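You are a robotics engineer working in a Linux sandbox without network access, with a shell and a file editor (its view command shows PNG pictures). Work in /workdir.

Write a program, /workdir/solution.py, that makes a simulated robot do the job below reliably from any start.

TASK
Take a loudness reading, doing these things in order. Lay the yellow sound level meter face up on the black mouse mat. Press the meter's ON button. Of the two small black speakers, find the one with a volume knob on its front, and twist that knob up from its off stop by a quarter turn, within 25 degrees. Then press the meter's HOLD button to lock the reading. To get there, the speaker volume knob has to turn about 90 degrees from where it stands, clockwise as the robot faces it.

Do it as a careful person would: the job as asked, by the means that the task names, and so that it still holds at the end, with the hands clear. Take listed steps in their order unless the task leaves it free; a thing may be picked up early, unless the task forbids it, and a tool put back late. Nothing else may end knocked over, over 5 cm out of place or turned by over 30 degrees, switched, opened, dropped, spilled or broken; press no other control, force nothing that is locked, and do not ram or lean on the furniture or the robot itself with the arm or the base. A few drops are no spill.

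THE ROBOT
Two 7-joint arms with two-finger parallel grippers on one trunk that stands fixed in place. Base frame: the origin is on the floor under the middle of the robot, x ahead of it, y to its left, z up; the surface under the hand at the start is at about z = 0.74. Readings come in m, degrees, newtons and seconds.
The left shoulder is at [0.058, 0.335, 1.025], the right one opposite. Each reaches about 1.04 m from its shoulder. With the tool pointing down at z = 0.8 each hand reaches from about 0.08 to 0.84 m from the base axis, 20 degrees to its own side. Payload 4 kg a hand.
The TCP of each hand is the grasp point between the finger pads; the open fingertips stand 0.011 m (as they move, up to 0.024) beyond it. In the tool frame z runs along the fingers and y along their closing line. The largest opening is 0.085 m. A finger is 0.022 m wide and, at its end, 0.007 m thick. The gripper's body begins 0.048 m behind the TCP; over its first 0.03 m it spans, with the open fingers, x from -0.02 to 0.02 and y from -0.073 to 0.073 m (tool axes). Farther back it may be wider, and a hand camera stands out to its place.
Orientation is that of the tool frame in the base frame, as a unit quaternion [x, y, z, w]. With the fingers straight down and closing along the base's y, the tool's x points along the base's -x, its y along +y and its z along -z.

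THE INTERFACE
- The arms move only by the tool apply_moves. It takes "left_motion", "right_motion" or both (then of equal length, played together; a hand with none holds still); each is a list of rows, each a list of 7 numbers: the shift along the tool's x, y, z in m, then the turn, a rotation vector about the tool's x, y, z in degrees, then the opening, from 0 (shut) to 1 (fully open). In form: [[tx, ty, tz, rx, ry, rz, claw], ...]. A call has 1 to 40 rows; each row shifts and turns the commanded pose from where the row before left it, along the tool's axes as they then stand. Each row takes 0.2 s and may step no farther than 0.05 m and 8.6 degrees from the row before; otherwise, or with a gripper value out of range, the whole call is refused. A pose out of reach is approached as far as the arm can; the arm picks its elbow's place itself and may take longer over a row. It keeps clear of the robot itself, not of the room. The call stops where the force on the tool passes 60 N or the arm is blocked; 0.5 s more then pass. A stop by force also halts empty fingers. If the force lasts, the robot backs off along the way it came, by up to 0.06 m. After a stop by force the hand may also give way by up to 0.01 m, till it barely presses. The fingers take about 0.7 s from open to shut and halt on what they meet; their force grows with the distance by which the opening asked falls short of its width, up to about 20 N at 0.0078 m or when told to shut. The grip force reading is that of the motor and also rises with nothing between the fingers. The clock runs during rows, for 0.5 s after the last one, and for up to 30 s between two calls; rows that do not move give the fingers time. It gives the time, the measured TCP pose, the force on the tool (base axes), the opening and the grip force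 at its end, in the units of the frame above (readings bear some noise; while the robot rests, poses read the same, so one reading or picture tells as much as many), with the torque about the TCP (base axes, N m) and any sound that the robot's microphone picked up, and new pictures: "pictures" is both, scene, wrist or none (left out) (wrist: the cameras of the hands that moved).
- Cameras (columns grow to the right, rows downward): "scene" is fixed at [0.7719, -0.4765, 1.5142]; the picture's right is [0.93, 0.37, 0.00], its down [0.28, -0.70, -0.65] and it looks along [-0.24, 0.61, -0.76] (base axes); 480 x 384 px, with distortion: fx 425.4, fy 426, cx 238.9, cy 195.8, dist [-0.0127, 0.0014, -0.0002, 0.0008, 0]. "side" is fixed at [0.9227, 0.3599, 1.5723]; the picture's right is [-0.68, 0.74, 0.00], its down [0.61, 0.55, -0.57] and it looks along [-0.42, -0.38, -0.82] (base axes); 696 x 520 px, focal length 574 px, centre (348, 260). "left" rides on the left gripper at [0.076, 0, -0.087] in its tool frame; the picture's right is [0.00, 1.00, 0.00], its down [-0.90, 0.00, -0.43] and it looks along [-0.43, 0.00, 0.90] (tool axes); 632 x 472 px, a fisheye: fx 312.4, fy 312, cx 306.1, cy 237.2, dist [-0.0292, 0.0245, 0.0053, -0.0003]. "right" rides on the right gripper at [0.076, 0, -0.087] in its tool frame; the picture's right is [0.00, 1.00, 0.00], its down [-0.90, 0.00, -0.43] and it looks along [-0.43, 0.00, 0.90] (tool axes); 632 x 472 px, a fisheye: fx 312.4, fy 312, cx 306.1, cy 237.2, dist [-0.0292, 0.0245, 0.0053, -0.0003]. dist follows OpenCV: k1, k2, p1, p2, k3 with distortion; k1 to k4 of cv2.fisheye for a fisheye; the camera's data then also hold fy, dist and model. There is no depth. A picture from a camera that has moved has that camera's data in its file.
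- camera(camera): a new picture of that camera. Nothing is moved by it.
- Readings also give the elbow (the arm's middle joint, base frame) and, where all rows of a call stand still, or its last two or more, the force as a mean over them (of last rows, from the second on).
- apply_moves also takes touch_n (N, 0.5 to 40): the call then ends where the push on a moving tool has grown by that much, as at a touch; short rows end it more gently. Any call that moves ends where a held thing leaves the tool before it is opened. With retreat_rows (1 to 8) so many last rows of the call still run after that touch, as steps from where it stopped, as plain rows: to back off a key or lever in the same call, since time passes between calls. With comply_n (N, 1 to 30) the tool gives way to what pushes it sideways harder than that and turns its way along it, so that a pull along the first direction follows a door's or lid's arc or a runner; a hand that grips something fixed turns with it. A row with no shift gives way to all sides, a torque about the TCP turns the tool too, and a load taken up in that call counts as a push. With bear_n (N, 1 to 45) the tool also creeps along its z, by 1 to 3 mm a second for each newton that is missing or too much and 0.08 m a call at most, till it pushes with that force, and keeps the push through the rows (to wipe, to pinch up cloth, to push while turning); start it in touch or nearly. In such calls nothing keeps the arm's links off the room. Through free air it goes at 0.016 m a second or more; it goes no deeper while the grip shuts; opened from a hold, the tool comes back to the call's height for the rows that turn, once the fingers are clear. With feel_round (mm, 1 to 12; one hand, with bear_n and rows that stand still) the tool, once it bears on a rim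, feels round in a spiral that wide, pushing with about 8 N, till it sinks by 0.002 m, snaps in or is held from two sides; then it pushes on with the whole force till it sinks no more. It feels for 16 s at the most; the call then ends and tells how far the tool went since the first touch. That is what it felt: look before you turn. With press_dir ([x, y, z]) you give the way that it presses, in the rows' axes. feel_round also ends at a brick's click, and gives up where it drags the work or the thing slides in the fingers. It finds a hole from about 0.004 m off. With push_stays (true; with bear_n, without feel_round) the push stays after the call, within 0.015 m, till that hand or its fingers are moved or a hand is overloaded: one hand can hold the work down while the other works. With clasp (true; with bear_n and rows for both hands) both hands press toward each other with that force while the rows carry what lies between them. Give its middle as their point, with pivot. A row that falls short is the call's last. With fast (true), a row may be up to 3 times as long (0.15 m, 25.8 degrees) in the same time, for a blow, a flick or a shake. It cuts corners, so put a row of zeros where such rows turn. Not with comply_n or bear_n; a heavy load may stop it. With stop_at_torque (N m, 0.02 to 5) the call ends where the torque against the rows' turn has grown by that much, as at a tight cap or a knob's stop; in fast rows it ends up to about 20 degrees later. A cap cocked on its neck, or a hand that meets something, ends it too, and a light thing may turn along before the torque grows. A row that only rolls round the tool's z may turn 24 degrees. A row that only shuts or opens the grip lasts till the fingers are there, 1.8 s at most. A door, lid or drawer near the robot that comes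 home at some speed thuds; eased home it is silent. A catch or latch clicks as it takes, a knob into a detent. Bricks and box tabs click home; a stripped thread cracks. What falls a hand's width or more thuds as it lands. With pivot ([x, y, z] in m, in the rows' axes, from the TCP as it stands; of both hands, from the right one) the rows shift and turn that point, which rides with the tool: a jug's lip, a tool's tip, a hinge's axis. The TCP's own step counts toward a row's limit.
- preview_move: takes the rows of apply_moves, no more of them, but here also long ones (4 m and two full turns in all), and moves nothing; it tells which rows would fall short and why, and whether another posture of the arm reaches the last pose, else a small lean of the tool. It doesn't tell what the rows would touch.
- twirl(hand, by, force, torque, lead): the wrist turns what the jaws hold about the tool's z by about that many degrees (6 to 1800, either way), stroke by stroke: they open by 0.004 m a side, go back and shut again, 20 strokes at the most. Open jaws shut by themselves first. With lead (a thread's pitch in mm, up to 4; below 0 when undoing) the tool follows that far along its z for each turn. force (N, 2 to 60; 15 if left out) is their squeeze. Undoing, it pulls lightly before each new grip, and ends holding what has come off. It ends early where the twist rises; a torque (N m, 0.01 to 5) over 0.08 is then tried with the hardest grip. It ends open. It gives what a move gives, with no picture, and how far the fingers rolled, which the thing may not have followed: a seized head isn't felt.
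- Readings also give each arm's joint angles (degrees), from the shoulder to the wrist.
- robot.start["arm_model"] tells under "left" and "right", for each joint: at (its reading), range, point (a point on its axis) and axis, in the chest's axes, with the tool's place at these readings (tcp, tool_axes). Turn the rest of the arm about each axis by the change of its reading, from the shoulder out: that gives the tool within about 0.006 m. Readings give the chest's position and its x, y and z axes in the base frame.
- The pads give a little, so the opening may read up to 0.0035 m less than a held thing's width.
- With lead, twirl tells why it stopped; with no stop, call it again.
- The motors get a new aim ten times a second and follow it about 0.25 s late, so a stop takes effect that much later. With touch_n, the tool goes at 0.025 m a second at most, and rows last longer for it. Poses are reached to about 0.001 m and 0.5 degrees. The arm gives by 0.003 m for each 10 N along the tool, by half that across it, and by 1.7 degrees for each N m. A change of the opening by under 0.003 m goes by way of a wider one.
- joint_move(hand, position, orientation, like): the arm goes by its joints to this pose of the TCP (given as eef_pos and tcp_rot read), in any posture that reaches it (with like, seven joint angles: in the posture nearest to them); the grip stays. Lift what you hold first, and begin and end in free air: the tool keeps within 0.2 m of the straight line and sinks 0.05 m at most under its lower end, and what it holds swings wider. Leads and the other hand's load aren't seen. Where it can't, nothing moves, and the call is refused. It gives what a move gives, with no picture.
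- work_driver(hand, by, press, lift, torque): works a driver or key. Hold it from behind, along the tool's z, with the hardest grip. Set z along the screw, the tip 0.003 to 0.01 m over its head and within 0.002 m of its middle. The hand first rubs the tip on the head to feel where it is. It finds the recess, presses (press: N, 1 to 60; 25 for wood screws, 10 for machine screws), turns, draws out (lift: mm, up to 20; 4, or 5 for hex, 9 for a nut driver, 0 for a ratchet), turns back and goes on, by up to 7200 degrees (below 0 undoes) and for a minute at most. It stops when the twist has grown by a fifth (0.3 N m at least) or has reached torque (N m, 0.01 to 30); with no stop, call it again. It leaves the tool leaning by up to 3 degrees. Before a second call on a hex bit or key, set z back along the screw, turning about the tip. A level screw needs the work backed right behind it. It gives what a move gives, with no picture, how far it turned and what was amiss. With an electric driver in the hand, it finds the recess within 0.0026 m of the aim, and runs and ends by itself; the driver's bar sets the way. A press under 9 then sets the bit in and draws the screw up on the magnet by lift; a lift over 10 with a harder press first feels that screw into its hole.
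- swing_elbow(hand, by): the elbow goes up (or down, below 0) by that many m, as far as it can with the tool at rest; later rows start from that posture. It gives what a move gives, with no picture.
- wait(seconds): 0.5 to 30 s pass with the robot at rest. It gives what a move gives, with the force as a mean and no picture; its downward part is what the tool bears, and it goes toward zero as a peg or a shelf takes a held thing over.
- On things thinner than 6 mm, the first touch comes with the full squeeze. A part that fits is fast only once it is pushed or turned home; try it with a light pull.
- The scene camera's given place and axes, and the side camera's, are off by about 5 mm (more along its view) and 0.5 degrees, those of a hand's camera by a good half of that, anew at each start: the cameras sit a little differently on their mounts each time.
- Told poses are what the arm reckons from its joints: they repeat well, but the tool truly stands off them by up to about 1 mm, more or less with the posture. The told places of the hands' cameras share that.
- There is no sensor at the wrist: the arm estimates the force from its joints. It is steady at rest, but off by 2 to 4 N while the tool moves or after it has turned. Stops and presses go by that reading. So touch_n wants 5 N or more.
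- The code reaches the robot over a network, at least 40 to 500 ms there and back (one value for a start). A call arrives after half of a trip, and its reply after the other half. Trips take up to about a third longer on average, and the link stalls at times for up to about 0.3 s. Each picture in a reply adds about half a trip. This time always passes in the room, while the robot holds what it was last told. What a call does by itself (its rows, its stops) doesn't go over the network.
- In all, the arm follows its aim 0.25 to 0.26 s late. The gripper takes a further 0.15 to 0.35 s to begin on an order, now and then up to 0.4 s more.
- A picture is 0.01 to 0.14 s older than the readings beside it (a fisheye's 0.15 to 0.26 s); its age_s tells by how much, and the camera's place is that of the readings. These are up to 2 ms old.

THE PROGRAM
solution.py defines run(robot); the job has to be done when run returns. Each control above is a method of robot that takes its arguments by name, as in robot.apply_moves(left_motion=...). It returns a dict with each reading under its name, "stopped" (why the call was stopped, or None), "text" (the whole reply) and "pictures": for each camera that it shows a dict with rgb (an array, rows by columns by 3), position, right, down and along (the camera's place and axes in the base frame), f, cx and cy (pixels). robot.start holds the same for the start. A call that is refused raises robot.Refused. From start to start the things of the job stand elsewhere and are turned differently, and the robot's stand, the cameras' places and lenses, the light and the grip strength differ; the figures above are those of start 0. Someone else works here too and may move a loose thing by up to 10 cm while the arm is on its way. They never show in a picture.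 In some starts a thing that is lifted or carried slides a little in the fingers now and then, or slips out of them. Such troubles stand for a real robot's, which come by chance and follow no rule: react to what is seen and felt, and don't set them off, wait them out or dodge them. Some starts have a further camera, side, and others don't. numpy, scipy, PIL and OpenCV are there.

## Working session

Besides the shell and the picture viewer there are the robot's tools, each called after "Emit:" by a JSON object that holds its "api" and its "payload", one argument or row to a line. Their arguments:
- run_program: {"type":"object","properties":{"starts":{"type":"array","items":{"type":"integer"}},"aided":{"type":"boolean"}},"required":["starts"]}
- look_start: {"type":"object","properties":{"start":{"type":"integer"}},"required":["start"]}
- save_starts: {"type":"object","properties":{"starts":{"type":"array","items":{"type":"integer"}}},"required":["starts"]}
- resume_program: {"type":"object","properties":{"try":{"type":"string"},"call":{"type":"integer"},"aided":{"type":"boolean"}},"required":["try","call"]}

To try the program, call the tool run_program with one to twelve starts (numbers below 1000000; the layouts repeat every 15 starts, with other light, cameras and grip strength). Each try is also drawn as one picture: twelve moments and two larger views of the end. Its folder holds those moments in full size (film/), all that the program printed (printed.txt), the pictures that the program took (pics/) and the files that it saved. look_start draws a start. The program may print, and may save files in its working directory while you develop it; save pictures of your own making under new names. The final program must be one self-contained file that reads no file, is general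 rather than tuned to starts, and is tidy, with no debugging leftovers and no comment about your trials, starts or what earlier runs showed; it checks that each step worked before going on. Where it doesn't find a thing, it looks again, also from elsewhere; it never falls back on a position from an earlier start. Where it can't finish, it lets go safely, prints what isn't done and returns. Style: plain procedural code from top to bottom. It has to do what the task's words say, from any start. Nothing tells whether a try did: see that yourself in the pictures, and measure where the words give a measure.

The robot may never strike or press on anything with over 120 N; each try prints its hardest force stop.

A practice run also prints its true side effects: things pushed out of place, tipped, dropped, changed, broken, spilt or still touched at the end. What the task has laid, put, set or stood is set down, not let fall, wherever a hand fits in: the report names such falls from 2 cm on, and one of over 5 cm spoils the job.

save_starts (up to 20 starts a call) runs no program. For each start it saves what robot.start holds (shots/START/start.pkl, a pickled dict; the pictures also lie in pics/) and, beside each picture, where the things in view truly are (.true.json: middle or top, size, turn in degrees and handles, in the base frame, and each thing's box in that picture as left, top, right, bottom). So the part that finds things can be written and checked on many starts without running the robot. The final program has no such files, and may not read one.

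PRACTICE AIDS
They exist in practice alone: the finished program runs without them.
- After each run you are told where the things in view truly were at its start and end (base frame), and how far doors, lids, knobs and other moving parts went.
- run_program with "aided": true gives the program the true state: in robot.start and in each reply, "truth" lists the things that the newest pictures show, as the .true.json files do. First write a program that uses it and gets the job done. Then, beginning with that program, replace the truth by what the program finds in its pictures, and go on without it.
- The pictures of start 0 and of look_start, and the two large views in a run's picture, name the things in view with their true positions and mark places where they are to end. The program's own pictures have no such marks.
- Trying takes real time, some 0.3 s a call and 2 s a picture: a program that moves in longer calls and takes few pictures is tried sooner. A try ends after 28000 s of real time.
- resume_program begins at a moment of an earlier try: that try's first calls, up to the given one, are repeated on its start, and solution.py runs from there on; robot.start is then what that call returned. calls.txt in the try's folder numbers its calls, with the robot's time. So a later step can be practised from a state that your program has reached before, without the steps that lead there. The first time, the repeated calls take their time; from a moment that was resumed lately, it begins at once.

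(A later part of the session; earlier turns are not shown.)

View /workdir/v/check.png

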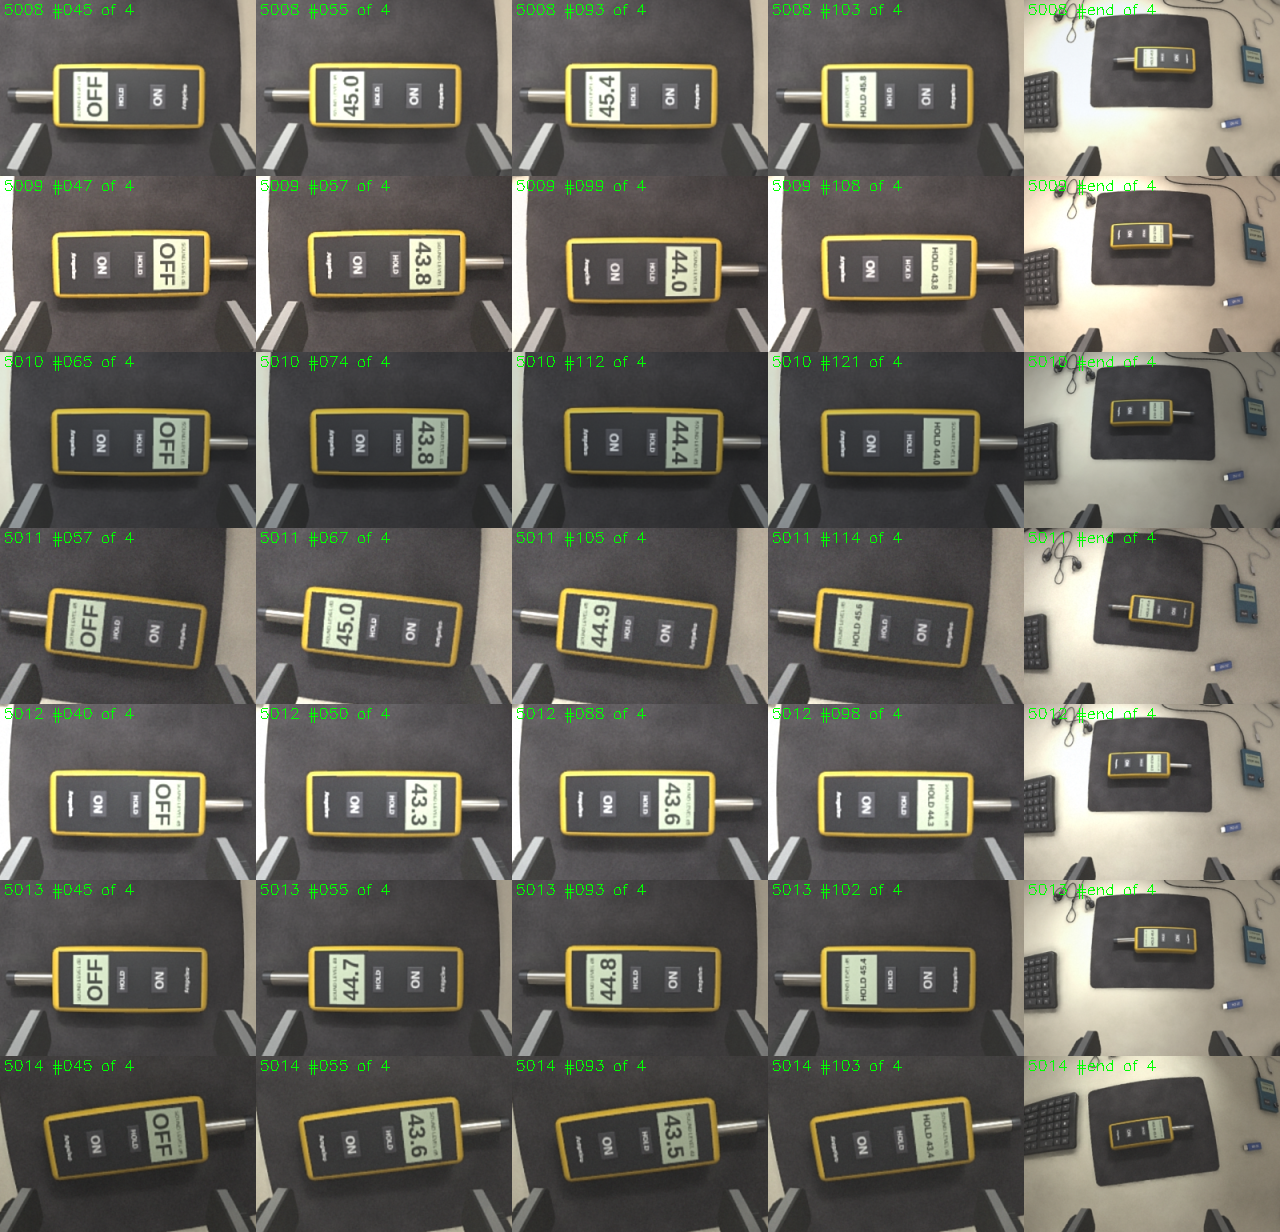

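View /workdir/runs/030_start5010/film.png

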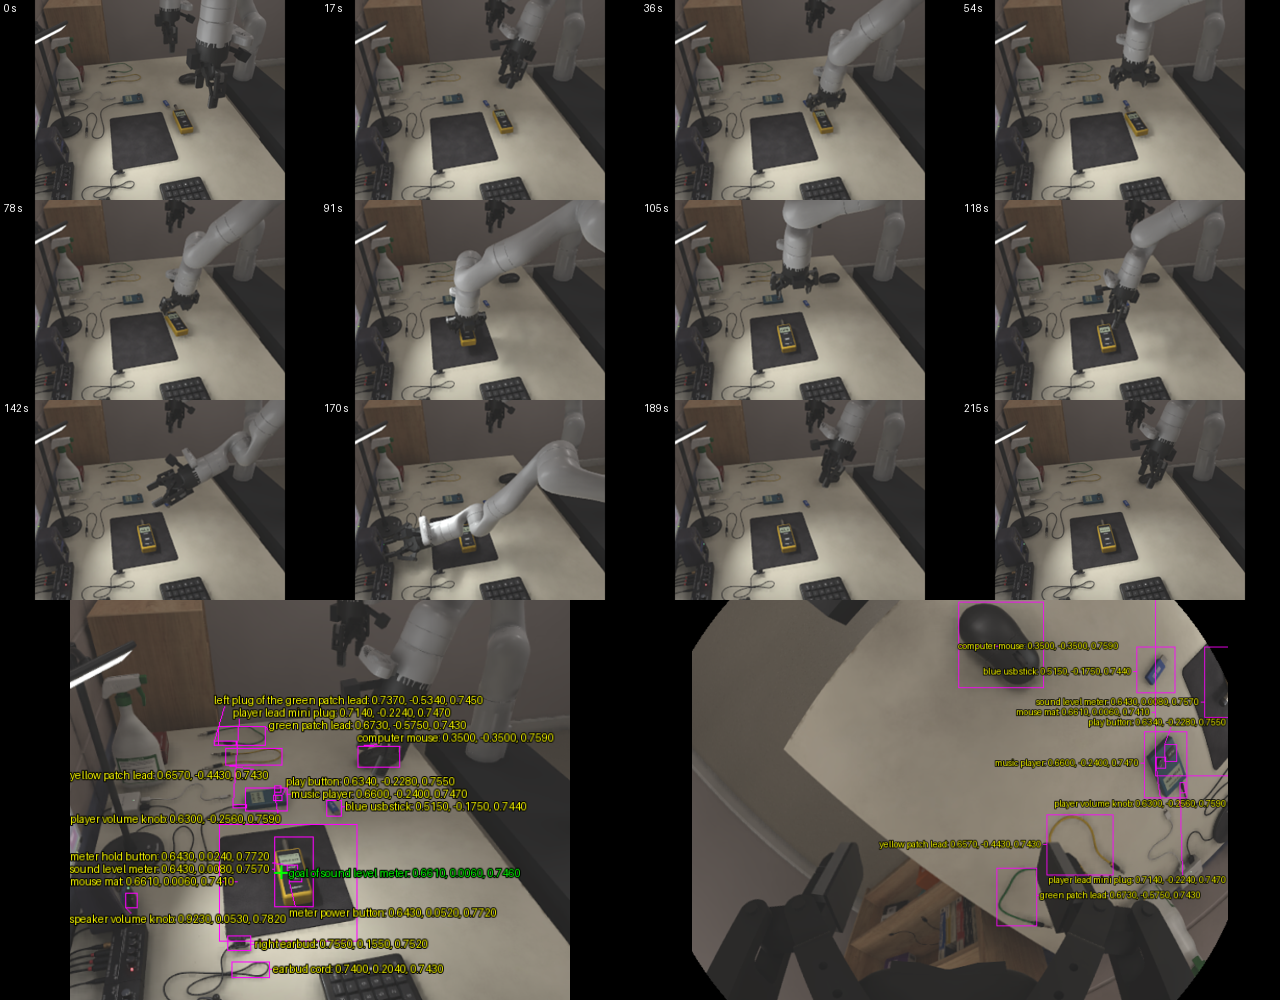

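```bash
cd /workdir && for d in runs/029_start* runs/030_start*; do echo "$d $(md5sum < $d/solution.py | cut -c1-8) $(tr '\n' '|' < $d/printed.txt)"; done; grep -nE "open\(|pickle|imwrite|imread|np\.load|np\.save|truth|\.json|import " solution.py; grep -niE "trial|start [0-9]|layout|debug|earlier run" solution.py; sed -n 1,480p solution.py
```

```text
runs/029_start5000 c20c8f76 Done: lay the meter on the mat.|Done: press ON.|Done: turn the speaker's knob up.|Done: press HOLD.|
runs/029_start5001 c20c8f76 Done: lay the meter on the mat.|Done: press ON.|Done: turn the speaker's knob up.|Done: press HOLD.|
runs/029_start5002 c20c8f76 Done: lay the meter on the mat.|Done: press ON.|Done: turn the speaker's knob up.|Done: press HOLD.|
runs/029_start5003 c20c8f76 Done: lay the meter on the mat.|Done: press ON.|Done: turn the speaker's knob up.|Done: press HOLD.|
runs/029_start5004 c20c8f76 Done: lay the meter on the mat.|Done: press ON.|Done: turn the speaker's knob up.|Done: press HOLD.|
runs/029_start5005 c20c8f76 Done: lay the meter on the mat.|Done: press ON.|Done: turn the speaker's knob up.|Done: press HOLD.|
runs/029_start5006 c20c8f76 Done: lay the meter on the mat.|Done: press ON.|Done: turn the speaker's knob up.|Done: press HOLD.|
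runs/029_start5007 c20c8f76 Done: lay the meter on the mat.|Done: press ON.|Done: turn the speaker's knob up.|Done: press HOLD.|
runs/030_start5008 c20c8f76 Done: lay the meter on the mat.|Done: press ON.|Done: turn the speaker's knob up.|Done: press HOLD.|
runs/030_start5009 c20c8f76 Done: lay the meter on the mat.|Done: press ON.|Done: turn the speaker's knob up.|Done: press HOLD.|
runs/030_start5010 c20c8f76 The meter slipped out of the fingers.|Done: lay the meter on the mat.|Done: press ON.|Done: turn the speaker's knob up.|Done: press HOLD.|
runs/030_start5011 c20c8f76 Done: lay the meter on the mat.|Done: press ON.|Done: turn the speaker's knob up.|Done: press HOLD.|
runs/030_start5012 c20c8f76 Done: lay the meter on the mat.|Done: press ON.|Done: turn the speaker's knob up.|Done: press HOLD.|
runs/030_start5013 c20c8f76 Done: lay the meter on the mat.|Done: press ON.|Done: turn the speaker's knob up.|Done: press HOLD.|
runs/030_start5014 c20c8f76 Done: lay the meter on the mat.|Done: press ON.|Done: turn the speaker's knob up.|Done: press HOLD.|
7:import cv2
8:import numpy as np
9:from scipy.ndimage import map_coordinates
10:from scipy.optimize import minimize
11:from scipy.spatial.transform import Rotation
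"""Take a loudness reading: meter onto the mat, ON, speaker knob a quarter turn up, HOLD.

Lengths are in metres and angles in degrees. A pose is a position and a rotation matrix whose
columns are the thing's axes in the base frame. The dict called rig holds the robot, its latest
reading, the hand at work and where things were last seen.
"""
import cv2
import numpy as np
from scipy.ndimage import map_coordinates
from scipy.optimize import minimize
from scipy.spatial.transform import Rotation

UP = np.array([0.0, 0.0, 1.0])
DESK_Z = 0.74
SIDE = {"left": 1, "right": -1}
OTHER = {"left": "right", "right": "left"}

# The arm and its gripper.
SHOULDER = np.array([0.058, 0.335, 1.025])
WRIST_TO_TCP = 0.31
WRIST_REACH = (0.28, 0.72)
FULL_OPENING = 0.085
SHUT_TIP = 0.024
SHUT_CORNER = np.array([-0.010, -0.006, 0.023])
# Outline of one open fingertip as the hand camera sees it, in the tool frame.
FINGER_OUTLINE = np.array([
    [0.011, 0.0506, -0.002], [0.011, 0.0484, 0.0078], [0.011, 0.0408, 0.0078],
    [0.0055, 0.0422, 0.0103], [0.0, 0.0422, 0.011], [-0.0055, 0.0422, 0.0103],
    [-0.011, 0.0422, 0.010], [-0.011, 0.0429, -0.015]])

# The mat: its frame lies in its middle, x along the long side.
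MAT_HALF = np.array([0.134, 0.1115])
MAT_THICKNESS = 0.003

# The meter: its frame lies in the middle of its face, x toward the microphone.
METER_WIDTH = 0.052
METER_HEIGHT = 0.028
METER_HALF_BODY = 0.060
MICROPHONE_X = 0.110
DISPLAY_X = 0.0302
BUTTON_X = {"ON": -0.022, "HOLD": 0.006}
BUTTON_HEIGHT = 0.002

# The speaker: its frame lies in the middle of the knob's face, x to the right, z out of it.
SPEAKER_LEAN = 8.6
KNOB_Z = DESK_Z + 0.043
KNOB_WIDTH = 0.023
KNOB_DEPTH = 0.009

# How well a drawing has to fit a picture for the thing to count as seen.
METER_LIKENESS = 0.7
SPEAKER_LIKENESS = 0.6

# How the work is done.
WORK_LEAN = 20.0
GRIP_LEANS = (20.0, 0.0, 32.0, -15.0)
KNOB_LEAN = 70.0
TRAVEL_Z = 0.98
CARRY_LIFT = 0.035
METER_SQUEEZE = METER_WIDTH - 0.010
TAP_DEPTH = 0.0045
KNOB_GAP = 0.036
KNOB_SQUEEZE = KNOB_WIDTH - 0.010
KNOB_BITE = 0.006
KNOB_TURN = 90.0
STROKE_ROLLS = (-30.0, 15.0)
# Places (x, y and the tool's lean) from which the hand camera searches the desk and its back.
LOOKOUT_Z = 1.05
DESK_LOOKOUTS = ((0.40, 0.0, -5), (0.40, 0.22, -5), (0.56, 0.0, 20), (0.40, -0.22, -5))
WALL_LOOKOUTS = ((0.62, 0.05, 65), (0.70, 0.0, 65), (0.66, 0.25, 65), (0.66, -0.25, 65))
# Elbow-up joint angles for a hand that points down or ahead.
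POSTURE_DOWN = [0, 25, 0, 95, 0, 45, 0]
POSTURE_AHEAD = [20, 50, 0, 110, -40, -50, 20]


# ---------------------------------------------------------------- geometry and pictures

def turn(axis, degrees):
    """Rotation matrix about the axis 'x', 'y' or 'z'."""
    return Rotation.from_euler(axis, degrees, degrees=True).as_matrix()


def wrap(degrees, span=360.0):
    """The same angle, brought as near to zero as steps of span allow."""
    return (degrees + span / 2) % span - span / 2


def heading(rotation):
    """Direction of a frame's x axis as seen from above."""
    return np.degrees(np.arctan2(rotation[1, 0], rotation[0, 0]))


def grid(half_x, half_y, step):
    """Points of a frame's xy plane, laid out like a picture with x to the right and y up."""
    columns, rows = round(half_x / step), round(half_y / step)
    x, y = np.meshgrid(np.arange(-columns, columns + 1), np.arange(rows, -rows - 1, -1))
    return np.stack([x * step, y * step, np.zeros(x.shape)], -1)


def inside(points, half_x, half_y, x=0.0, y=0.0):
    """How far points lie inside a rectangle (below zero: outside)."""
    return np.minimum(half_x - abs(points[..., 0] - x), half_y - abs(points[..., 1] - y))


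def project(picture, points):
    """Pixel column and row of base-frame points, and whether they lie in the field of view."""
    rays = points - np.asarray(picture["position"])
    x, y, z = (rays @ np.asarray(picture[axis]) for axis in ("right", "down", "along"))
    k = picture.get("dist", np.zeros(5))
    radius = np.hypot(x, y) + 1e-12
    angle = np.arctan2(radius, z)
    if picture.get("model") == "fisheye":
        a = angle ** 2
        scale = angle * (1 + a * (k[0] + a * (k[1] + a * (k[2] + a * k[3])))) / radius
        u, v = x * scale, y * scale
    else:
        x, y = x / np.maximum(z, 1e-3), y / np.maximum(z, 1e-3)
        a = x * x + y * y
        scale = 1 + a * (k[0] + a * (k[1] + a * k[4]))
        u = x * scale + 2 * k[2] * x * y + k[3] * (a + 2 * x * x)
        v = y * scale + 2 * k[3] * x * y + k[2] * (a + 2 * y * y)
    u = u * picture["f"] + picture["cx"]
    v = v * picture.get("fy", picture["f"]) + picture["cy"]
    rows, columns = picture["rgb"].shape[:2]
    return u, v, (angle < 1.06) & (u > 1) & (u < columns - 2) & (v > 1) & (v < rows - 2)


def visible(picture, points):
    """Whether points lie in the field of view and not behind the camera's own gripper."""
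    seen = project(picture, points)[2]
    if "tool" not in picture:
        return seen
    position, rotation = picture["tool"]
    eye = (picture["position"] - position) @ rotation
    rays = (points - position) @ rotation - eye
    tip = fingertip(picture["width"]) + 0.003
    for flank in (0.014, -0.012):
        share = (flank - eye[0]) / np.minimum(rays[..., 0], -1e-9)
        y, z = abs(eye[1] + share * rays[..., 1]), eye[2] + share * rays[..., 2]
        gap = picture["width"] / 2
        finger = (z < tip) & (y > gap - 0.003) & (y < gap + 0.017)
        body = (z < tip - 0.036) & (y < 0.08)
        seen &= ~((share < 1) & (finger | body))
    return seen


def fingertip(width):
    """How far the fingertips stand beyond the TCP at this opening."""
    return SHUT_TIP - 0.013 * (width / FULL_OPENING) ** 3


def colours(picture, points):
    """The picture's colours at base-frame points."""
    u, v, _ = project(picture, points)
    return np.stack([map_coordinates(picture["smooth"][..., c], [v, u], order=1, mode="nearest")
                     for c in range(3)], -1)


def correlation(a, b):
    """Likeness of two lists of colours, from -1 to 1, whatever their brightness and cast."""
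    if len(a) < 20:
        return 0.0
    a, b = a - a.mean(0), b - b.mean(0)
    return float((a * b).sum() / np.sqrt((a * a).sum() * (b * b).sum() + 1e-9))


def climb(score, start, steps):
    """The values near start at which score is highest, and that score."""
    steps = np.asarray(steps, float)
    simplex = np.vstack([np.zeros(len(steps)), np.eye(len(steps))])
    best = minimize(lambda x: -score(start + x * steps), simplex[0], method="Nelder-Mead",
                    options={"initial_simplex": simplex, "xatol": 0.02, "fatol": 1e-4})
    return start + best.x * steps, -best.fun


def fit_drawing(pictures, drawing, pose_of, start, steps):
    """Fit a drawing (points and their colours) to pictures; pose_of turns values into a pose."""
    points, paint = drawing
    position, rotation = pose_of(start)
    seen = [visible(picture, position + points @ rotation.T) for picture in pictures]

    def score(values):
        position, rotation = pose_of(values)
        placed = position + points @ rotation.T
        return np.mean([correlation(colours(picture, placed[mask]), paint[mask])
                        for picture, mask in zip(pictures, seen)])

    values, likeness = climb(score, np.asarray(start, float), steps)
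    return pose_of(values), likeness if min(mask.mean() for mask in seen) > 0.55 else 0.0


def desk_grid(z, step):
    """Points over the whole part of the desk that the arms can work on."""
    return grid(0.44, 0.55, step) + [0.58, 0.0, z]


def best_placing(evidence, points, template, yaws):
    """Slide and turn a template over maps of the desk; gives the best score, place and yaw."""
    middle = (template.shape[0] - 1) / 2
    best = (-np.inf, None, None)
    for yaw in yaws:
        turned = cv2.warpAffine(template, cv2.getRotationMatrix2D((middle, middle), float(yaw), 1),
                                template.shape[1::-1])
        scores = cv2.filter2D(evidence, -1, turned, borderType=cv2.BORDER_CONSTANT)
        at = np.unravel_index(scores.argmax(), scores.shape)
        if scores[at] > best[0]:
            best = (float(scores[at]), points[at], float(yaw))
    return best


# ---------------------------------------------------------------- the hand camera's true place

def finger_edges():
    """Points on the outlines of both open fingertips, and points a little farther along them."""
    points, onward = [], []
    for a, b in zip(FINGER_OUTLINE[:-1], FINGER_OUTLINE[1:]):
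        for share in np.linspace(0.15, 0.85, max(3, int(np.linalg.norm(b - a) / 0.001))):
            points.append(a + share * (b - a))
            onward.append(a + (share + 0.01) * (b - a))
    points, onward = np.array(points), np.array(onward)
    mirror = [1, -1, 1]
    return np.vstack([points, onward * mirror]), np.vstack([onward, points * mirror])


def find_mount(picture):
    """Where the camera sits in the tool frame, told by the open fingertips in its picture.

    Also gives the share of their outline that stands out against a light background.
    """
    position, rotation = picture["tool"]
    grey = picture["smooth"].mean(2)
    points, onward = (position + edge @ rotation.T for edge in finger_edges())
    along = np.subtract(project(picture, onward)[:2], project(picture, points)[:2])
    du, dv = np.array([-along[1], along[0]]) / np.hypot(*along)

    def contrast(shift):
        u, v, _ = project(picture, points - rotation @ shift)
        return (map_coordinates(grey, [v + dv, u + du], order=1)
                - map_coordinates(grey, [v - dv, u - du], order=1))

    def score(shift):
        step = contrast(shift)
        return np.mean(np.sqrt(abs(step) + 2) * np.tanh(step / 4))

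    shifts = np.mgrid[-8:9, -8:9, -8:9:4].reshape(3, -1).T * 0.001
    shift, _ = climb(score, max(shifts, key=score), [0.001] * 3)
    return (picture["position"] - position) @ rotation + shift, np.mean(contrast(shift) > 15)


# ---------------------------------------------------------------- finding the mat and the meter

def find_mat(pictures):
    """Pose of the mat's top: a dark rectangle of its size on the light desk. None if unseen."""
    step = 0.004
    points = desk_grid(DESK_Z + MAT_THICKNESS, step)
    dark = np.zeros(points.shape[:2], np.float32)
    weight = np.zeros_like(dark)
    for picture in pictures:
        seen = visible(picture, points)
        if seen.sum() > 2000:
            grey = colours(picture, points).mean(2)
            trust = seen / np.sum((points - picture["position"]) ** 2, 2)
            dark += trust * np.clip((0.6 - grey / np.percentile(grey[seen], 75)) / 0.1, -1, 1)
            weight += trust
    depth = inside(grid(0.2, 0.2, step), *MAT_HALF)
    core, rim, surround = depth > 0.016, abs(depth - 0.008) < 0.008, abs(depth + 0.008) < 0.008
    template = 0.2 * core / core.sum() + 0.4 * rim / rim.sum() - 0.4 * surround / surround.sum()
    score, position, yaw = best_placing(dark / (weight + 1e-6), points, template.astype(np.float32),
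                                        np.arange(0, 180, 2))
    return (position, turn("z", yaw)) if score > 0.6 else None


def meter_drawing():
    """The meter's face: a yellow rim, a black panel and the light display."""
    points = grid(0.058, 0.024, 0.001).reshape(-1, 3)
    paint = np.tile([150.0, 120.0, 45.0], (len(points), 1))
    for depth, colour in ((inside(points, 0.0556, 0.0216), [45, 45, 45]),
                          (inside(points, 0.0137, 0.0192, DISPLAY_X), [130, 140, 115])):
        paint += np.clip(0.5 + depth / 0.0015, 0, 1)[:, None] * (colour - paint)
    lettering = ((inside(points, 0.0105, 0.017, DISPLAY_X) > 0)
                 | (inside(points, 0.029, 0.012, -0.018) > 0))
    return points[~lettering], paint[~lettering]


def lying(values):
    """Pose of a thing that lies level, from x, y, z and yaw."""
    return np.array(values[:3]), turn("z", values[3])


def find_meter(picture):
    """Pose of the meter's face in one picture and how well it fits, or (None, 0)."""
    step, face_z = 0.003, DESK_Z + METER_HEIGHT + MAT_THICKNESS / 2
    points = desk_grid(face_z, step)
    red, green, blue = np.moveaxis(colours(picture, points), -1, 0)
    yellowness = (np.minimum(red, green) - blue) / (red + green + blue + 30)
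    yellow = np.clip((yellowness - 0.09) / 0.08, 0, 1) * visible(picture, points)
    depth = inside(grid(0.09, 0.09, step), 0.058, 0.024)
    rim, rest = abs(depth) < 0.004, (depth > 0.006) | (abs(depth + 0.022) < 0.004)
    template = (rim / rim.sum() - rest / rest.sum()).astype(np.float32)
    best = (None, 0.0)
    for _ in range(2):
        score, position, yaw = best_placing(yellow.astype(np.float32), points, template,
                                            np.arange(0, 180, 5))
        if score < 0.12:
            break
        for way in (yaw, yaw + 180):
            fit = fit_drawing([picture], meter_drawing(), lambda v: lying([*v[:2], face_z, v[2]]),
                              [*position[:2], way], [0.003, 0.003, 3])
            best = max(best, fit, key=lambda found: found[1])
        if best[1] > 0.8:
            break
        yellow[np.linalg.norm(points - position, axis=2) < 0.05] = 0
    return best


def read_display(picture, meter):
    """What the meter shows: 'OFF', 'HOLD' (written small) or a running 'number'."""
    text = grid(0.0175, 0.007, 0.0005)
    points = text[..., [1, 0, 2]] * [1, -1, 0] + [DISPLAY_X - 0.003, 0, 0]
    grey = colours(picture, meter[0] + points @ meter[1].T).mean(2)
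    blank = cv2.morphologyEx(grey, cv2.MORPH_CLOSE, np.ones((13, 13), np.uint8))
    ink = 1 - grey / np.maximum(blank, 1)
    height = abs(text[..., 1])
    if ink[(height > 0.0038) & (height < 0.0056)].mean() < 0.4 * ink[height < 0.0022].mean():
        return "HOLD"
    word_off = abs(np.hypot(text[..., 0] + 0.0104, text[..., 1]) - 0.0048) < 0.0012
    for stem in (-0.002, 0.0082):
        word_off |= ((inside(text, 0.0012, 0.0058, stem) > 0)
                     | (inside(text, 0.004, 0.001, stem + 0.0034, 0.0048) > 0)
                     | (inside(text, 0.004, 0.001, stem + 0.0032, -0.0003) > 0))
    return "OFF" if correlation(ink.ravel(), word_off.ravel() * 1.0) > 0.55 else "number"


def margin_on_mat(meter, mat):
    """How far the meter's outline stays inside the mat's edge (below zero: it sticks out)."""
    x, y = METER_HALF_BODY, METER_WIDTH / 2
    outline = np.array([[x, y, 0], [x, -y, 0], [-x, y, 0], [-x, -y, 0], [MICROPHONE_X, 0, 0]])
    return inside((meter[0] + outline @ meter[1].T - mat[0]) @ mat[1], *MAT_HALF).min()


# ---------------------------------------------------------------- finding the speaker's knob

def standing(values):
    """Pose of the speaker's knob from x, y, z and the yaw by which it is turned from the robot."""
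    return np.array(values[:3]), turn("z", values[3] - 90) @ turn("x", 90 - SPEAKER_LEAN)


def speaker_paint(points):
    """Colours of the speaker's front: case, driver, blue tape and knob, before a lighter wall."""
    x, y = points[..., 0], points[..., 1]
    case = 0.016 - np.hypot(np.maximum(abs(x) - 0.020, 0), np.maximum(abs(y - 0.024) - 0.0465, 0))
    driver = np.hypot(x, y - 0.0472)
    paint = np.zeros(points.shape) + [85.0, 76.0, 76.0]
    for depth, colour in ((case, [56, 53, 60]),
                          (0.0187 - driver, [34, 34, 34]),
                          (0.0162 - driver, [60, 54, 50]),
                          (inside(points, 0.0258, 0.0066, 0.0003, 0.0187), [48, 52, 84]),
                          (KNOB_WIDTH / 2 - np.hypot(x, y), [32, 32, 32])):
        paint += np.clip(0.5 + depth / 0.001, 0, 1)[..., None] * (colour - paint)
    return paint


def speaker_drawing():
    """The parts of the speaker's front that look the same from all sides."""
    points = (grid(0.039, 0.042, 0.0007) + [0, 0.042, -KNOB_DEPTH]).reshape(-1, 3)
    x, y = points[:, 0], points[:, 1]
    driver = np.hypot(x, y - 0.0472)
    keep = (((driver > 0.014) & (driver < 0.022))
            | (inside(points, 0.029, 0.0095, 0, 0.019) > 0)
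            | (abs(np.hypot(x, y) - 0.012) < 0.004) & (y > 0.003)
            | ((abs(x) > 0.033) & (y > 0.05) & (y < 0.074)))
    return points[keep], speaker_paint(points[keep])


def search_speaker(picture):
    """Rough place of the knob: the speaker's front is sought on upright planes across the desk."""
    step = 0.002
    front = grid(0.04, 0.046, step) + [0, 0.034, 0]
    template = speaker_paint(front).astype(np.float32)
    plane = grid(0.5, 0.06, step) + [0, 0.034, -KNOB_DEPTH]
    best = (0.0, None)
    for x in np.arange(picture["position"][0] + 0.1, 1.15, 0.015):
        position, rotation = standing([x, picture["position"][1], KNOB_Z, 0])
        points = position + plane @ rotation.T
        view = colours(picture, points)
        scores = cv2.matchTemplate(tinted(view), tinted(template), cv2.TM_CCOEFF_NORMED)
        rows, columns = (np.array(template.shape[:2]) - 1) // 2
        middles = points[rows:-rows, columns:-columns]
        scores *= visible(picture, middles)
        at = np.unravel_index(scores.argmax(), scores.shape)
        if scores[at] > best[0]:
            best = (scores[at], middles[at] + rotation @ [0, -0.034, KNOB_DEPTH])
    return best[1]


def tinted(view):
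    """Brightness and blueness, each as a ratio, so that lamp light does not outweigh the tape."""
    red, green, blue = np.log(np.moveaxis(view, -1, 0) + 10)
    return np.dstack([(red + green) / 2, 2 * blue - red - green]).astype(np.float32)


def fit_speaker(pictures, knob):
    """Pose of the knob fitted to pictures from a first guess, and how well it fits."""
    start = [*knob[0], heading(knob[1]) + 90]
    return fit_drawing(pictures, speaker_drawing(), standing, start, [0.003, 0.002, 0.002, 4])


def read_pointer(picture, knob):
    """Where the knob's white mark points, clockwise from straight up. None if there is none."""
    angles = np.arange(0.0, 360.0, 1.5)
    spokes = np.stack([np.sin(np.radians(angles)), np.cos(np.radians(angles)), 0 * angles], -1)
    points = knob[0] + (np.linspace(0.0055, 0.0095, 7)[:, None, None] * spokes) @ knob[1].T
    grey = colours(picture, points).mean(2)
    light = np.maximum(grey - np.median(grey, axis=1, keepdims=True), 0).mean(0)
    off = wrap(angles - angles[light.argmax()])
    mark = abs(off) < 20
    if light.max() < max(3.0, 2 * light[~mark].max()) or not visible(picture, points).all():
        return None
    return wrap(angles[light.argmax()] + np.average(off[mark], weights=light[mark] ** 2))


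# ---------------------------------------------------------------- moving and looking

def require(condition, trouble):
    """Give up the job, saying why, unless the condition holds."""
    if not condition:
        raise RuntimeError(trouble)


def attitude(yaw, lean):
    """Tool pointing down, turned by yaw, its tail leaning away from the camera's side by lean."""
    return turn("z", yaw) @ turn("y", lean) @ np.diag([-1.0, 1.0, -1.0])


def tool_pose(rig, hand):
    """The hand's pose as last read."""
    now = rig["reading"]
    return np.array(now[hand + "_eef_pos"]), Rotation.from_quat(now[hand + "_tcp_rot"]).as_matrix()


def width(rig, hand):
    """The hand's opening as last read."""
    return rig["reading"][hand + "_gripper_width"]


def difference(pose, other):
    """Distance and angle between two poses."""
    return (np.linalg.norm(pose[0] - other[0]),
            np.degrees(Rotation.from_matrix(pose[1].T @ other[1]).magnitude()))


def above(pose, height):
    """The same pose, higher up."""
    return pose[0] + height * UP, pose[1]


def wrist(hand, pose):
    """Where the wrist has to be for this tool pose, seen from the shoulder."""
    return pose[0] - WRIST_TO_TCP * pose[1][:, 2] - SHOULDER * [1, SIDE[hand], 1]


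def reaches(hand, poses):
    """Whether the arm gets to all these tool poses, neither folded up nor stretched out."""
    nearest, farthest = WRIST_REACH
    return all(nearest < np.linalg.norm(wrist(hand, pose)) < farthest for pose in poses)


def points_ahead(pose):
    """Whether the fingers point more ahead than down."""
    return pose[1][2, 2] > -0.7


def line(start, goal, step=0.03, turn_step=7.0):
    """Evenly spaced poses from start (left out) to goal."""
    distance, angle = difference(start, goal)
    count = max(1, int(np.ceil(max(distance / step, angle / turn_step))))
    twist = Rotation.from_matrix(start[1].T @ goal[1]).as_rotvec()
    return [(start[0] + (goal[0] - start[0]) * share,
             start[1] @ Rotation.from_rotvec(twist * share).as_matrix())
            for share in np.arange(1, count + 1) / count]
```

```bash
cd /workdir && sed -n 481,954p solution.py
```

```text
def follow(rig, hand, poses, opening, **options):
    """Lead the hand through poses at this opening; gives why it stopped early, or None."""
    claw = float(np.clip(opening / FULL_OPENING, 0, 1))
    rows = []
    for before, after in zip([tool_pose(rig, hand)] + poses, poses):
        shift = before[1].T @ (after[0] - before[0])
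        twist = Rotation.from_matrix(before[1].T @ after[1]).as_rotvec(degrees=True)
        rows.append([*shift.tolist(), *twist.tolist(), claw])
    for first in range(0, len(rows), 40):
        motion = {hand + "_motion": rows[first:first + 40]}
        rig["reading"] = rig["robot"].apply_moves(**motion, **options)
        if rig["reading"]["stopped"]:
            break
    return rig["reading"]["stopped"]


def glide(rig, hand, goal, opening, step=0.03, **options):
    """Move straight to a pose and settle there; tells whether the hand arrived undisturbed."""
    stopped = follow(rig, hand, line(tool_pose(rig, hand), goal, step) + [goal], opening, **options)
    distance, angle = difference(tool_pose(rig, hand), goal)
    return not stopped and distance < 0.005 and angle < 3


def set_opening(rig, hand, opening):
    """Open or shut the fingers with the hand at rest."""
    follow(rig, hand, [tool_pose(rig, hand)] * 3, opening)


def swing(rig, hand, goal):
    """Go to a pose in free air: by the joints with the elbow up, or else in a straight line."""
    like = list(POSTURE_AHEAD if points_ahead(goal) else POSTURE_DOWN)
    if not points_ahead(goal):
        x, y, _ = wrist(hand, goal)
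        like[0] = float(-SIDE[hand] * np.degrees(np.arctan2(y, x)))
        like[6] = float(wrap(180 - SIDE[hand] * heading(-goal[1]) - like[0]))
    try:
        rig["reading"] = rig["robot"].joint_move(
            hand=hand, position=goal[0].tolist(),
            orientation=Rotation.from_matrix(goal[1]).as_quat().tolist(), like=like)
    except rig["robot"].Refused:
        glide(rig, hand, goal, width(rig, hand))
    require(difference(tool_pose(rig, hand), goal)[0] < 0.05, f"the {hand} arm is held up")


def prepare(rig, camera, picture):
    """A picture ready for measuring; a hand camera's place is corrected by its fingertips."""
    picture = dict(picture, smooth=cv2.GaussianBlur(picture["rgb"].astype(np.float32), (0, 0), 0.8))
    if camera in SIDE:
        position, rotation = picture["tool"] = tool_pose(rig, camera)
        picture["width"] = width(rig, camera)
        mount, clearness = rig["mounts"].get(camera, (None, 0.65))
        if clearness < 0.95 and picture["width"] > FULL_OPENING - 0.001:
            found = find_mount(picture)
            if found[1] > clearness:
                mount, clearness = rig["mounts"][camera] = found
        if mount is not None:
            picture["position"] = position + rotation @ mount
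    return picture


def look(rig, camera):
    """A new picture from this camera."""
    reply = rig["robot"].camera(camera=camera)
    return prepare(rig, camera, reply["pictures"][camera])


def rise(rig, hand, z):
    """Lift the hand straight up to this height, unless it is there already."""
    position, rotation = tool_pose(rig, hand)
    if position[2] < z - 0.01:
        glide(rig, hand, (np.array([*position[:2], z]), rotation), width(rig, hand))


def withdraw(rig, hand):
    """Take the empty hand up from the desk, and back from the speaker if it points at it."""
    position, rotation = pose = tool_pose(rig, hand)
    back = min(position[0], 0.66) if points_ahead(pose) else position[0] - 0.03
    if position[2] < TRAVEL_Z - 0.04 or position[0] > 0.7:
        glide(rig, hand, (np.array([max(back, 0.3), position[1], TRAVEL_Z - 0.02]), rotation),
              width(rig, hand))


def travel(rig, hand, goal):
    """Bring a hand, open and empty, to a pose high over the desk; the other one waits aside."""
    if rig["hand"] != hand:
        other = OTHER[hand]
        aside = np.array([0.40, 0.48 * SIDE[other], TRAVEL_Z]), attitude(45 * SIDE[other], 0)
        withdraw(rig, other)
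        swing(rig, other, aside)
        rig["hand"] = hand
    withdraw(rig, hand)
    swing(rig, hand, goal)
    set_opening(rig, hand, FULL_OPENING)


def hands(rig):
    """Both hands, the one at work first."""
    first = rig["hand"] or "left"
    return first, OTHER[first]


def hand_for(rig, poses):
    """A hand that reaches all these poses, or None."""
    return next((hand for hand in hands(rig) if reaches(hand, poses)), None)


def room_pictures(rig):
    """New pictures from the fixed cameras."""
    return [look(rig, camera) for camera in rig["fixed cameras"]]


def survey(rig, find, what):
    """Look for a thing from where the cameras are, then from several places over the desk."""
    for lookout in (None, *DESK_LOOKOUTS):
        if lookout is not None:
            x, y, lean = lookout
            view = np.array([x, y, LOOKOUT_Z]), attitude(180, lean)
            travel(rig, hand_for(rig, [view]), view)
        found = find([look(rig, hands(rig)[0])] + room_pictures(rig))
        if found is not None:
            return found
    raise RuntimeError(f"the {what} was not found")


def spot_meter(pictures):
    """The meter's pose from the first of these pictures that shows it well, or None."""
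    for picture in pictures:
        meter, likeness = find_meter(picture)
        if likeness > METER_LIKENESS:
            return meter
    return None


# ---------------------------------------------------------------- step 1: the meter onto the mat

def inspect_mat(rig):
    """Look straight down on the mat and note where it lies; gives the hand camera's picture."""
    for _ in range(4):
        x, y, _ = rig["mat"][0]
        view = np.array([np.clip(x - 0.16, 0.42, 0.62), y, TRAVEL_Z]), attitude(180, WORK_LEAN)
        hand = hand_for(rig, [view])
        require(hand, "the mat is out of reach")
        travel(rig, hand, view)
        picture = look(rig, hand)
        mat = find_mat([picture])
        if mat is not None:
            rig["mat"] = mat
            return picture
        rig["mat"] = survey(rig, find_mat, "mouse mat")
    raise RuntimeError("the mouse mat could not be made out from above")


def grip_on(meter, yaw, lean):
    """Tool pose for holding the meter across its body, turned the way that is nearer to yaw."""
    return (np.array([*meter[0][:2], DESK_Z + METER_HEIGHT]),
            attitude(yaw + wrap(heading(meter[1]) - yaw, 180), lean))


def carried(meter, grip, tool):
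    """Where the meter is when the tool that took it at the pose grip stands at the pose tool."""
    rotation = tool[1] @ grip[1].T
    return tool[0] + rotation @ (meter[0] - grip[0]), rotation @ meter[1]


def plan_release(meter, grip, mat, hand):
    """Tool pose that lays the meter on the mat's near half, best crosswise. None if too far."""
    skew = wrap(heading(mat[1]), 90)
    for yaw in (90, 135, 180):
        spin = turn("z", yaw * SIDE[hand] + skew - heading(-grip[1]))
        middle = mat[0] - (spin @ meter[1])[:, 0] * (MICROPHONE_X - METER_HALF_BODY) / 2
        for nearer in (0.015, 0.03, 0.045, 0.06, 0.08):
            release = middle - nearer * turn("z", skew)[:, 0] + METER_HEIGHT * UP, spin @ grip[1]
            if (reaches(hand, [release, above(release, CARRY_LIFT)])
                    and margin_on_mat(carried(meter, grip, release), mat) > 0.012):
                return release
    return None


def plan_grip(rig, meter):
    """The hand, the tool's lean and the grip with which the meter can be taken to the mat."""
    for lean in GRIP_LEANS:
        for hand in hands(rig):
            grip = grip_on(meter, 115 * SIDE[hand], lean)
            if (reaches(hand, [grip, above(grip, 0.18)])
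                    and plan_release(meter, grip, rig["mat"], hand) is not None):
                return hand, lean, grip
    raise RuntimeError("neither hand reaches both the meter and the mat")


def holds_meter(rig, hand):
    """Whether the squeezing fingers are kept apart by the meter."""
    return abs(width(rig, hand) - METER_WIDTH) < 0.005


def grasp_meter(rig, meter):
    """Close in on the meter, looking again at each stage, and grip it.

    Gives the meter's pose as gripped, or None with the hand open and raised.
    """
    hand, lean, grip = plan_grip(rig, meter)
    travel(rig, hand, above(grip, 0.18))
    for height, allowed in ((0.11, 0.04), (0.055, 0.008), (0.025, 0.004)):
        arrived = glide(rig, hand, above(grip, height), FULL_OPENING)
        meter, likeness = find_meter(look(rig, hand))
        if not arrived or likeness < METER_LIKENESS:
            break
        aim, grip = grip, grip_on(meter, heading(-grip[1]), lean)
        distance, angle = difference(aim, grip)
        if max(distance, np.radians(angle) * METER_HALF_BODY) > allowed:
            break
    else:
        if glide(rig, hand, grip, FULL_OPENING, step=0.005, touch_n=9):
            set_opening(rig, hand, METER_SQUEEZE)
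            if holds_meter(rig, hand):
                rig["holding"] = True
                return meter
            set_opening(rig, hand, FULL_OPENING)
    rise(rig, hand, DESK_Z + 0.18)
    return None


def set_down(rig, hand):
    """Lower the meter until it is felt to rest, let go and lift the hand off it."""
    for _ in range(3):
        position, rotation = tool_pose(rig, hand)
        if not holds_meter(rig, hand):
            break
        lowest = np.array([*position[:2], DESK_Z + METER_HEIGHT - 0.004]), rotation
        follow(rig, hand, line((position, rotation), lowest, 0.002), METER_SQUEEZE, touch_n=7)
        z = tool_pose(rig, hand)[0][2]
        if z < DESK_Z + METER_HEIGHT + MAT_THICKNESS + 0.002 or z > position[2] - 0.0015:
            break
    set_opening(rig, hand, FULL_OPENING)
    rig["holding"] = False
    rise(rig, hand, DESK_Z + 0.10)


def carry_meter(rig, meter):
    """Take the gripped meter to the mat, low over the desk, and set it down there."""
    hand = rig["hand"]
    grip = tool_pose(rig, hand)
    glide(rig, hand, above(grip, CARRY_LIFT), METER_SQUEEZE, step=0.01)
    for _ in range(3):
        release = plan_release(meter, grip, rig["mat"], hand)
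        if release is None or not holds_meter(rig, hand):
            break
        over_mat = above(release, CARRY_LIFT - MAT_THICKNESS)
        if not glide(rig, hand, over_mat, METER_SQUEEZE, step=0.02):
            continue
        mat = find_mat([look(rig, hand)] + room_pictures(rig))
        if mat is None or margin_on_mat(carried(meter, grip, release), mat) > 0.005:
            break
        rig["mat"] = mat
    if not holds_meter(rig, hand):
        print("The meter slipped out of the fingers.")
    set_down(rig, hand)


def lay_meter(rig):
    """Put the meter on the mat, unless it lies there, and see it there from above."""
    if rig["mat"] is None:
        rig["mat"] = survey(rig, find_mat, "mouse mat")
    for _ in range(8):
        meter = spot_meter([inspect_mat(rig)])
        if meter is not None and margin_on_mat(meter, rig["mat"]) > 0.004:
            rig["meter"] = meter
            return
        for _ in range(4):
            meter = grasp_meter(rig, meter or survey(rig, spot_meter, "sound level meter"))
            if meter is not None:
                break
        require(meter, "the meter could not be gripped")
        carry_meter(rig, meter)
    raise RuntimeError("the meter did not come to lie on the mat")


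# ---------------------------------------------------------------- steps 2 and 4: the buttons

def over_meter(meter):
    """Tool pose for reading the meter; the farther away it lies, the more the tool leans back."""
    x, y, _ = meter[0]
    lean = np.interp(x, (0.60, 0.76), (15, 30))
    return np.array([x - 0.025, y, DESK_Z + 0.11]), attitude(180, lean)


def at_button(meter, name):
    """Tool pose at which one corner of the shut fingertips just touches this button's middle."""
    x, y, _ = meter[0] + BUTTON_X[name] * meter[1][:, 0]
    top = np.array([x, y, DESK_Z + MAT_THICKNESS + METER_HEIGHT + BUTTON_HEIGHT])
    rotation = over_meter(meter)[1] @ turn("x", -10)
    return top - rotation @ SHUT_CORNER, rotation


def view_meter(rig):
    """Look at the meter on the mat from close by, note its pose and read its display."""
    for _ in range(4):
        view = over_meter(rig["meter"])
        hand = hand_for(rig, [view] + [at_button(rig["meter"], name) for name in BUTTON_X])
        require(hand, "the meter is out of reach")
        if hand != rig["hand"]:
            travel(rig, hand, (np.array([*view[0][:2] - [0.05, 0], TRAVEL_Z]), view[1]))
            look(rig, hand)
        glide(rig, hand, view, FULL_OPENING)
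        picture = look(rig, hand)
        meter, likeness = find_meter(picture)
        if likeness > METER_LIKENESS:
            distance, angle = difference(meter, rig["meter"])
            if distance < 0.015 and angle < 20:
                rig["meter"] = meter
                return read_display(picture, meter)
        lay_meter(rig)
    raise RuntimeError("the meter's display could not be seen")


def tap_button(rig, name, depth):
    """Push one of the meter's buttons down and let it go at once, so that it switches only once."""
    hand = rig["hand"]
    touch = at_button(rig["meter"], name)
    set_opening(rig, hand, 0)
    if glide(rig, hand, above(touch, 0.025), 0) and glide(rig, hand, above(touch, 0.008), 0):
        follow(rig, hand, [above(touch, -depth), above(touch, 0.025)], 0)
    rise(rig, hand, DESK_Z + 0.11)
    set_opening(rig, hand, FULL_OPENING)


def press_until(rig, name, before, after):
    """Press a button, a little deeper each time, until the display goes from before to after."""
    shown = view_meter(rig)
    for attempt in range(6):
        if shown != before:
            break
        tap_button(rig, name, TAP_DEPTH + 0.0006 * attempt)
        shown = view_meter(rig)
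    require(shown == after, f"the display shows {shown} where it should show {after}")


# ---------------------------------------------------------------- step 3: the speaker's knob

def at_knob(knob, roll, back, high=0.0):
    """Tool pose with the fingertips this far before the knob's face, rolled about its axis.

    The tool dips more steeply than the axis does, which keeps its body off the desk.
    """
    axis = -knob[1][:, 2]
    rotation = (Rotation.from_rotvec(axis * roll, degrees=True).as_matrix()
                @ attitude(heading(knob[1]) - 90, KNOB_LEAN))
    return knob[0] - axis * back - rotation[:, 2] * SHUT_TIP + high * UP, rotation


def find_knob(rig):
    """Look along the back of the desk for the speaker that has a knob on its front."""
    for x, y, lean in WALL_LOOKOUTS:
        view = np.array([x, y, TRAVEL_Z - 0.02]), attitude(180, lean)
        hand = hand_for(rig, [view])
        travel(rig, hand, view)
        picture = look(rig, hand)
        place = search_speaker(picture)
        if place is not None:
            knob, likeness = fit_speaker([picture], standing([*place, 0]))
            if likeness > SPEAKER_LIKENESS:
                return standing([*place[:2], KNOB_Z, 0])
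    raise RuntimeError("no speaker with a knob was found")


def refit_knob(rig, knob):
    """The knob's pose and pointer in a new picture, or None where it is not found in its place."""
    picture = look(rig, rig["hand"])
    fitted, likeness = fit_speaker([picture], knob)
    pointer = read_pointer(picture, fitted)
    if likeness < SPEAKER_LIKENESS or pointer is None or abs(fitted[0][2] - KNOB_Z) > 0.015:
        return None
    return fitted, pointer


def approach_knob(rig):
    """Find the knob and bring a hand up to it in stages; gives its pose and its pointer."""
    for _ in range(3):
        knob = find_knob(rig)
        grip = at_knob(knob, 0, -KNOB_BITE)
        hand = hand_for(rig, [grip]) or ("left" if grip[0][1] > 0 else "right")
        if hand != rig["hand"]:
            travel(rig, hand, at_knob(knob, 0, 0.28, 0.13))
        glide(rig, hand, at_knob(knob, 0, 0.25, 0.13), FULL_OPENING)
        for back, high, opening in ((0.11, 0.03, FULL_OPENING), (0.03, 0.005, KNOB_GAP)):
            arrived = glide(rig, hand, at_knob(knob, 0, back, high), opening, step=0.02)
            seen = refit_knob(rig, knob) if arrived else None
            if seen is None:
                break
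            knob = seen[0]
        else:
            return seen
    raise RuntimeError("the speaker's knob could not be made out from close by")


def stroke(rig, knob, degrees, bite):
    """Grip the knob, turn it by so much, let go and back off; tells whether it was gripped."""
    hand = rig["hand"]
    first = (SIDE[hand] * sum(STROKE_ROLLS) - degrees) / 2
    gripped = False
    if glide(rig, hand, at_knob(knob, first, 0.012), KNOB_GAP, step=0.01):
        goal = at_knob(knob, first, -bite)
        glide(rig, hand, goal, KNOB_GAP, step=0.003, touch_n=7)
        bite -= (tool_pose(rig, hand)[0] - goal[0]) @ knob[1][:, 2]
        if bite > 0.003:
            set_opening(rig, hand, KNOB_SQUEEZE)
            gripped = abs(width(rig, hand) - KNOB_WIDTH) < 0.004
            if gripped:
                rolls = np.linspace(first, first + degrees, int(abs(degrees) / 5) + 2)[1:]
                follow(rig, hand, [at_knob(knob, roll, -bite) for roll in rolls], KNOB_SQUEEZE)
            set_opening(rig, hand, KNOB_GAP)
    position, rotation = tool_pose(rig, hand)
    glide(rig, hand, (position + 0.025 * knob[1][:, 2], rotation), KNOB_GAP, step=0.008)
    return gripped


def turn_knob(rig):
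    """Turn the knob up by a quarter turn, stroke by stroke, going by its pointer."""
    knob, pointer = approach_knob(rig)
    goal = pointer + KNOB_TURN
    bite = KNOB_BITE
    widest = STROKE_ROLLS[1] - STROKE_ROLLS[0]
    for _ in range(8):
        missing = wrap(goal - pointer)
        if abs(missing) < 10:
            return
        if not stroke(rig, knob, float(np.clip(missing, -widest, widest)), bite):
            bite = min(bite + 0.0015, KNOB_DEPTH)
        glide(rig, rig["hand"], at_knob(knob, 0, 0.03, 0.005), KNOB_GAP, step=0.01)
        knob, pointer = refit_knob(rig, knob) or approach_knob(rig)
    require(abs(wrap(goal - pointer)) < 15, "the knob did not follow the fingers")


# ---------------------------------------------------------------- the job

def let_go(rig):
    """After a failure: put down or let go of what is held, and draw the hand clear."""
    hand = rig["hand"]
    try:
        if rig["holding"]:
            set_down(rig, hand)
        if hand is not None:
            set_opening(rig, hand, max(KNOB_GAP, width(rig, hand)))
            withdraw(rig, hand)
    except rig["robot"].Refused as trouble:
        print(f"The hand could not be drawn clear: {trouble}.")


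def run(robot):
    """Do the steps in their order; each one ends by checking its result in a picture."""
    rig = {"robot": robot, "reading": robot.start, "hand": None, "holding": False,
           "mounts": {}, "mat": None, "meter": None,
           "fixed cameras": [name for name in robot.start["pictures"] if name not in SIDE]}
    to_do = ["lay the meter on the mat", "press ON", "turn the speaker's knob up", "press HOLD"]
    try:
        lay_meter(rig)
        print(f"Done: {to_do.pop(0)}.")

        press_until(rig, "ON", before="OFF", after="number")
        print(f"Done: {to_do.pop(0)}.")

        turn_knob(rig)
        print(f"Done: {to_do.pop(0)}.")

        # Going back over the mat draws the hand clear and checks that the meter still lies there.
        lay_meter(rig)
        press_until(rig, "HOLD", before="number", after="HOLD")
        lay_meter(rig)
        print(f"Done: {to_do.pop(0)}.")
    except (RuntimeError, robot.Refused) as trouble:
        print(f"Stopped: {trouble}.")
        print(f"Not done: {'; '.join(to_do)}.")
        let_go(rig)
```

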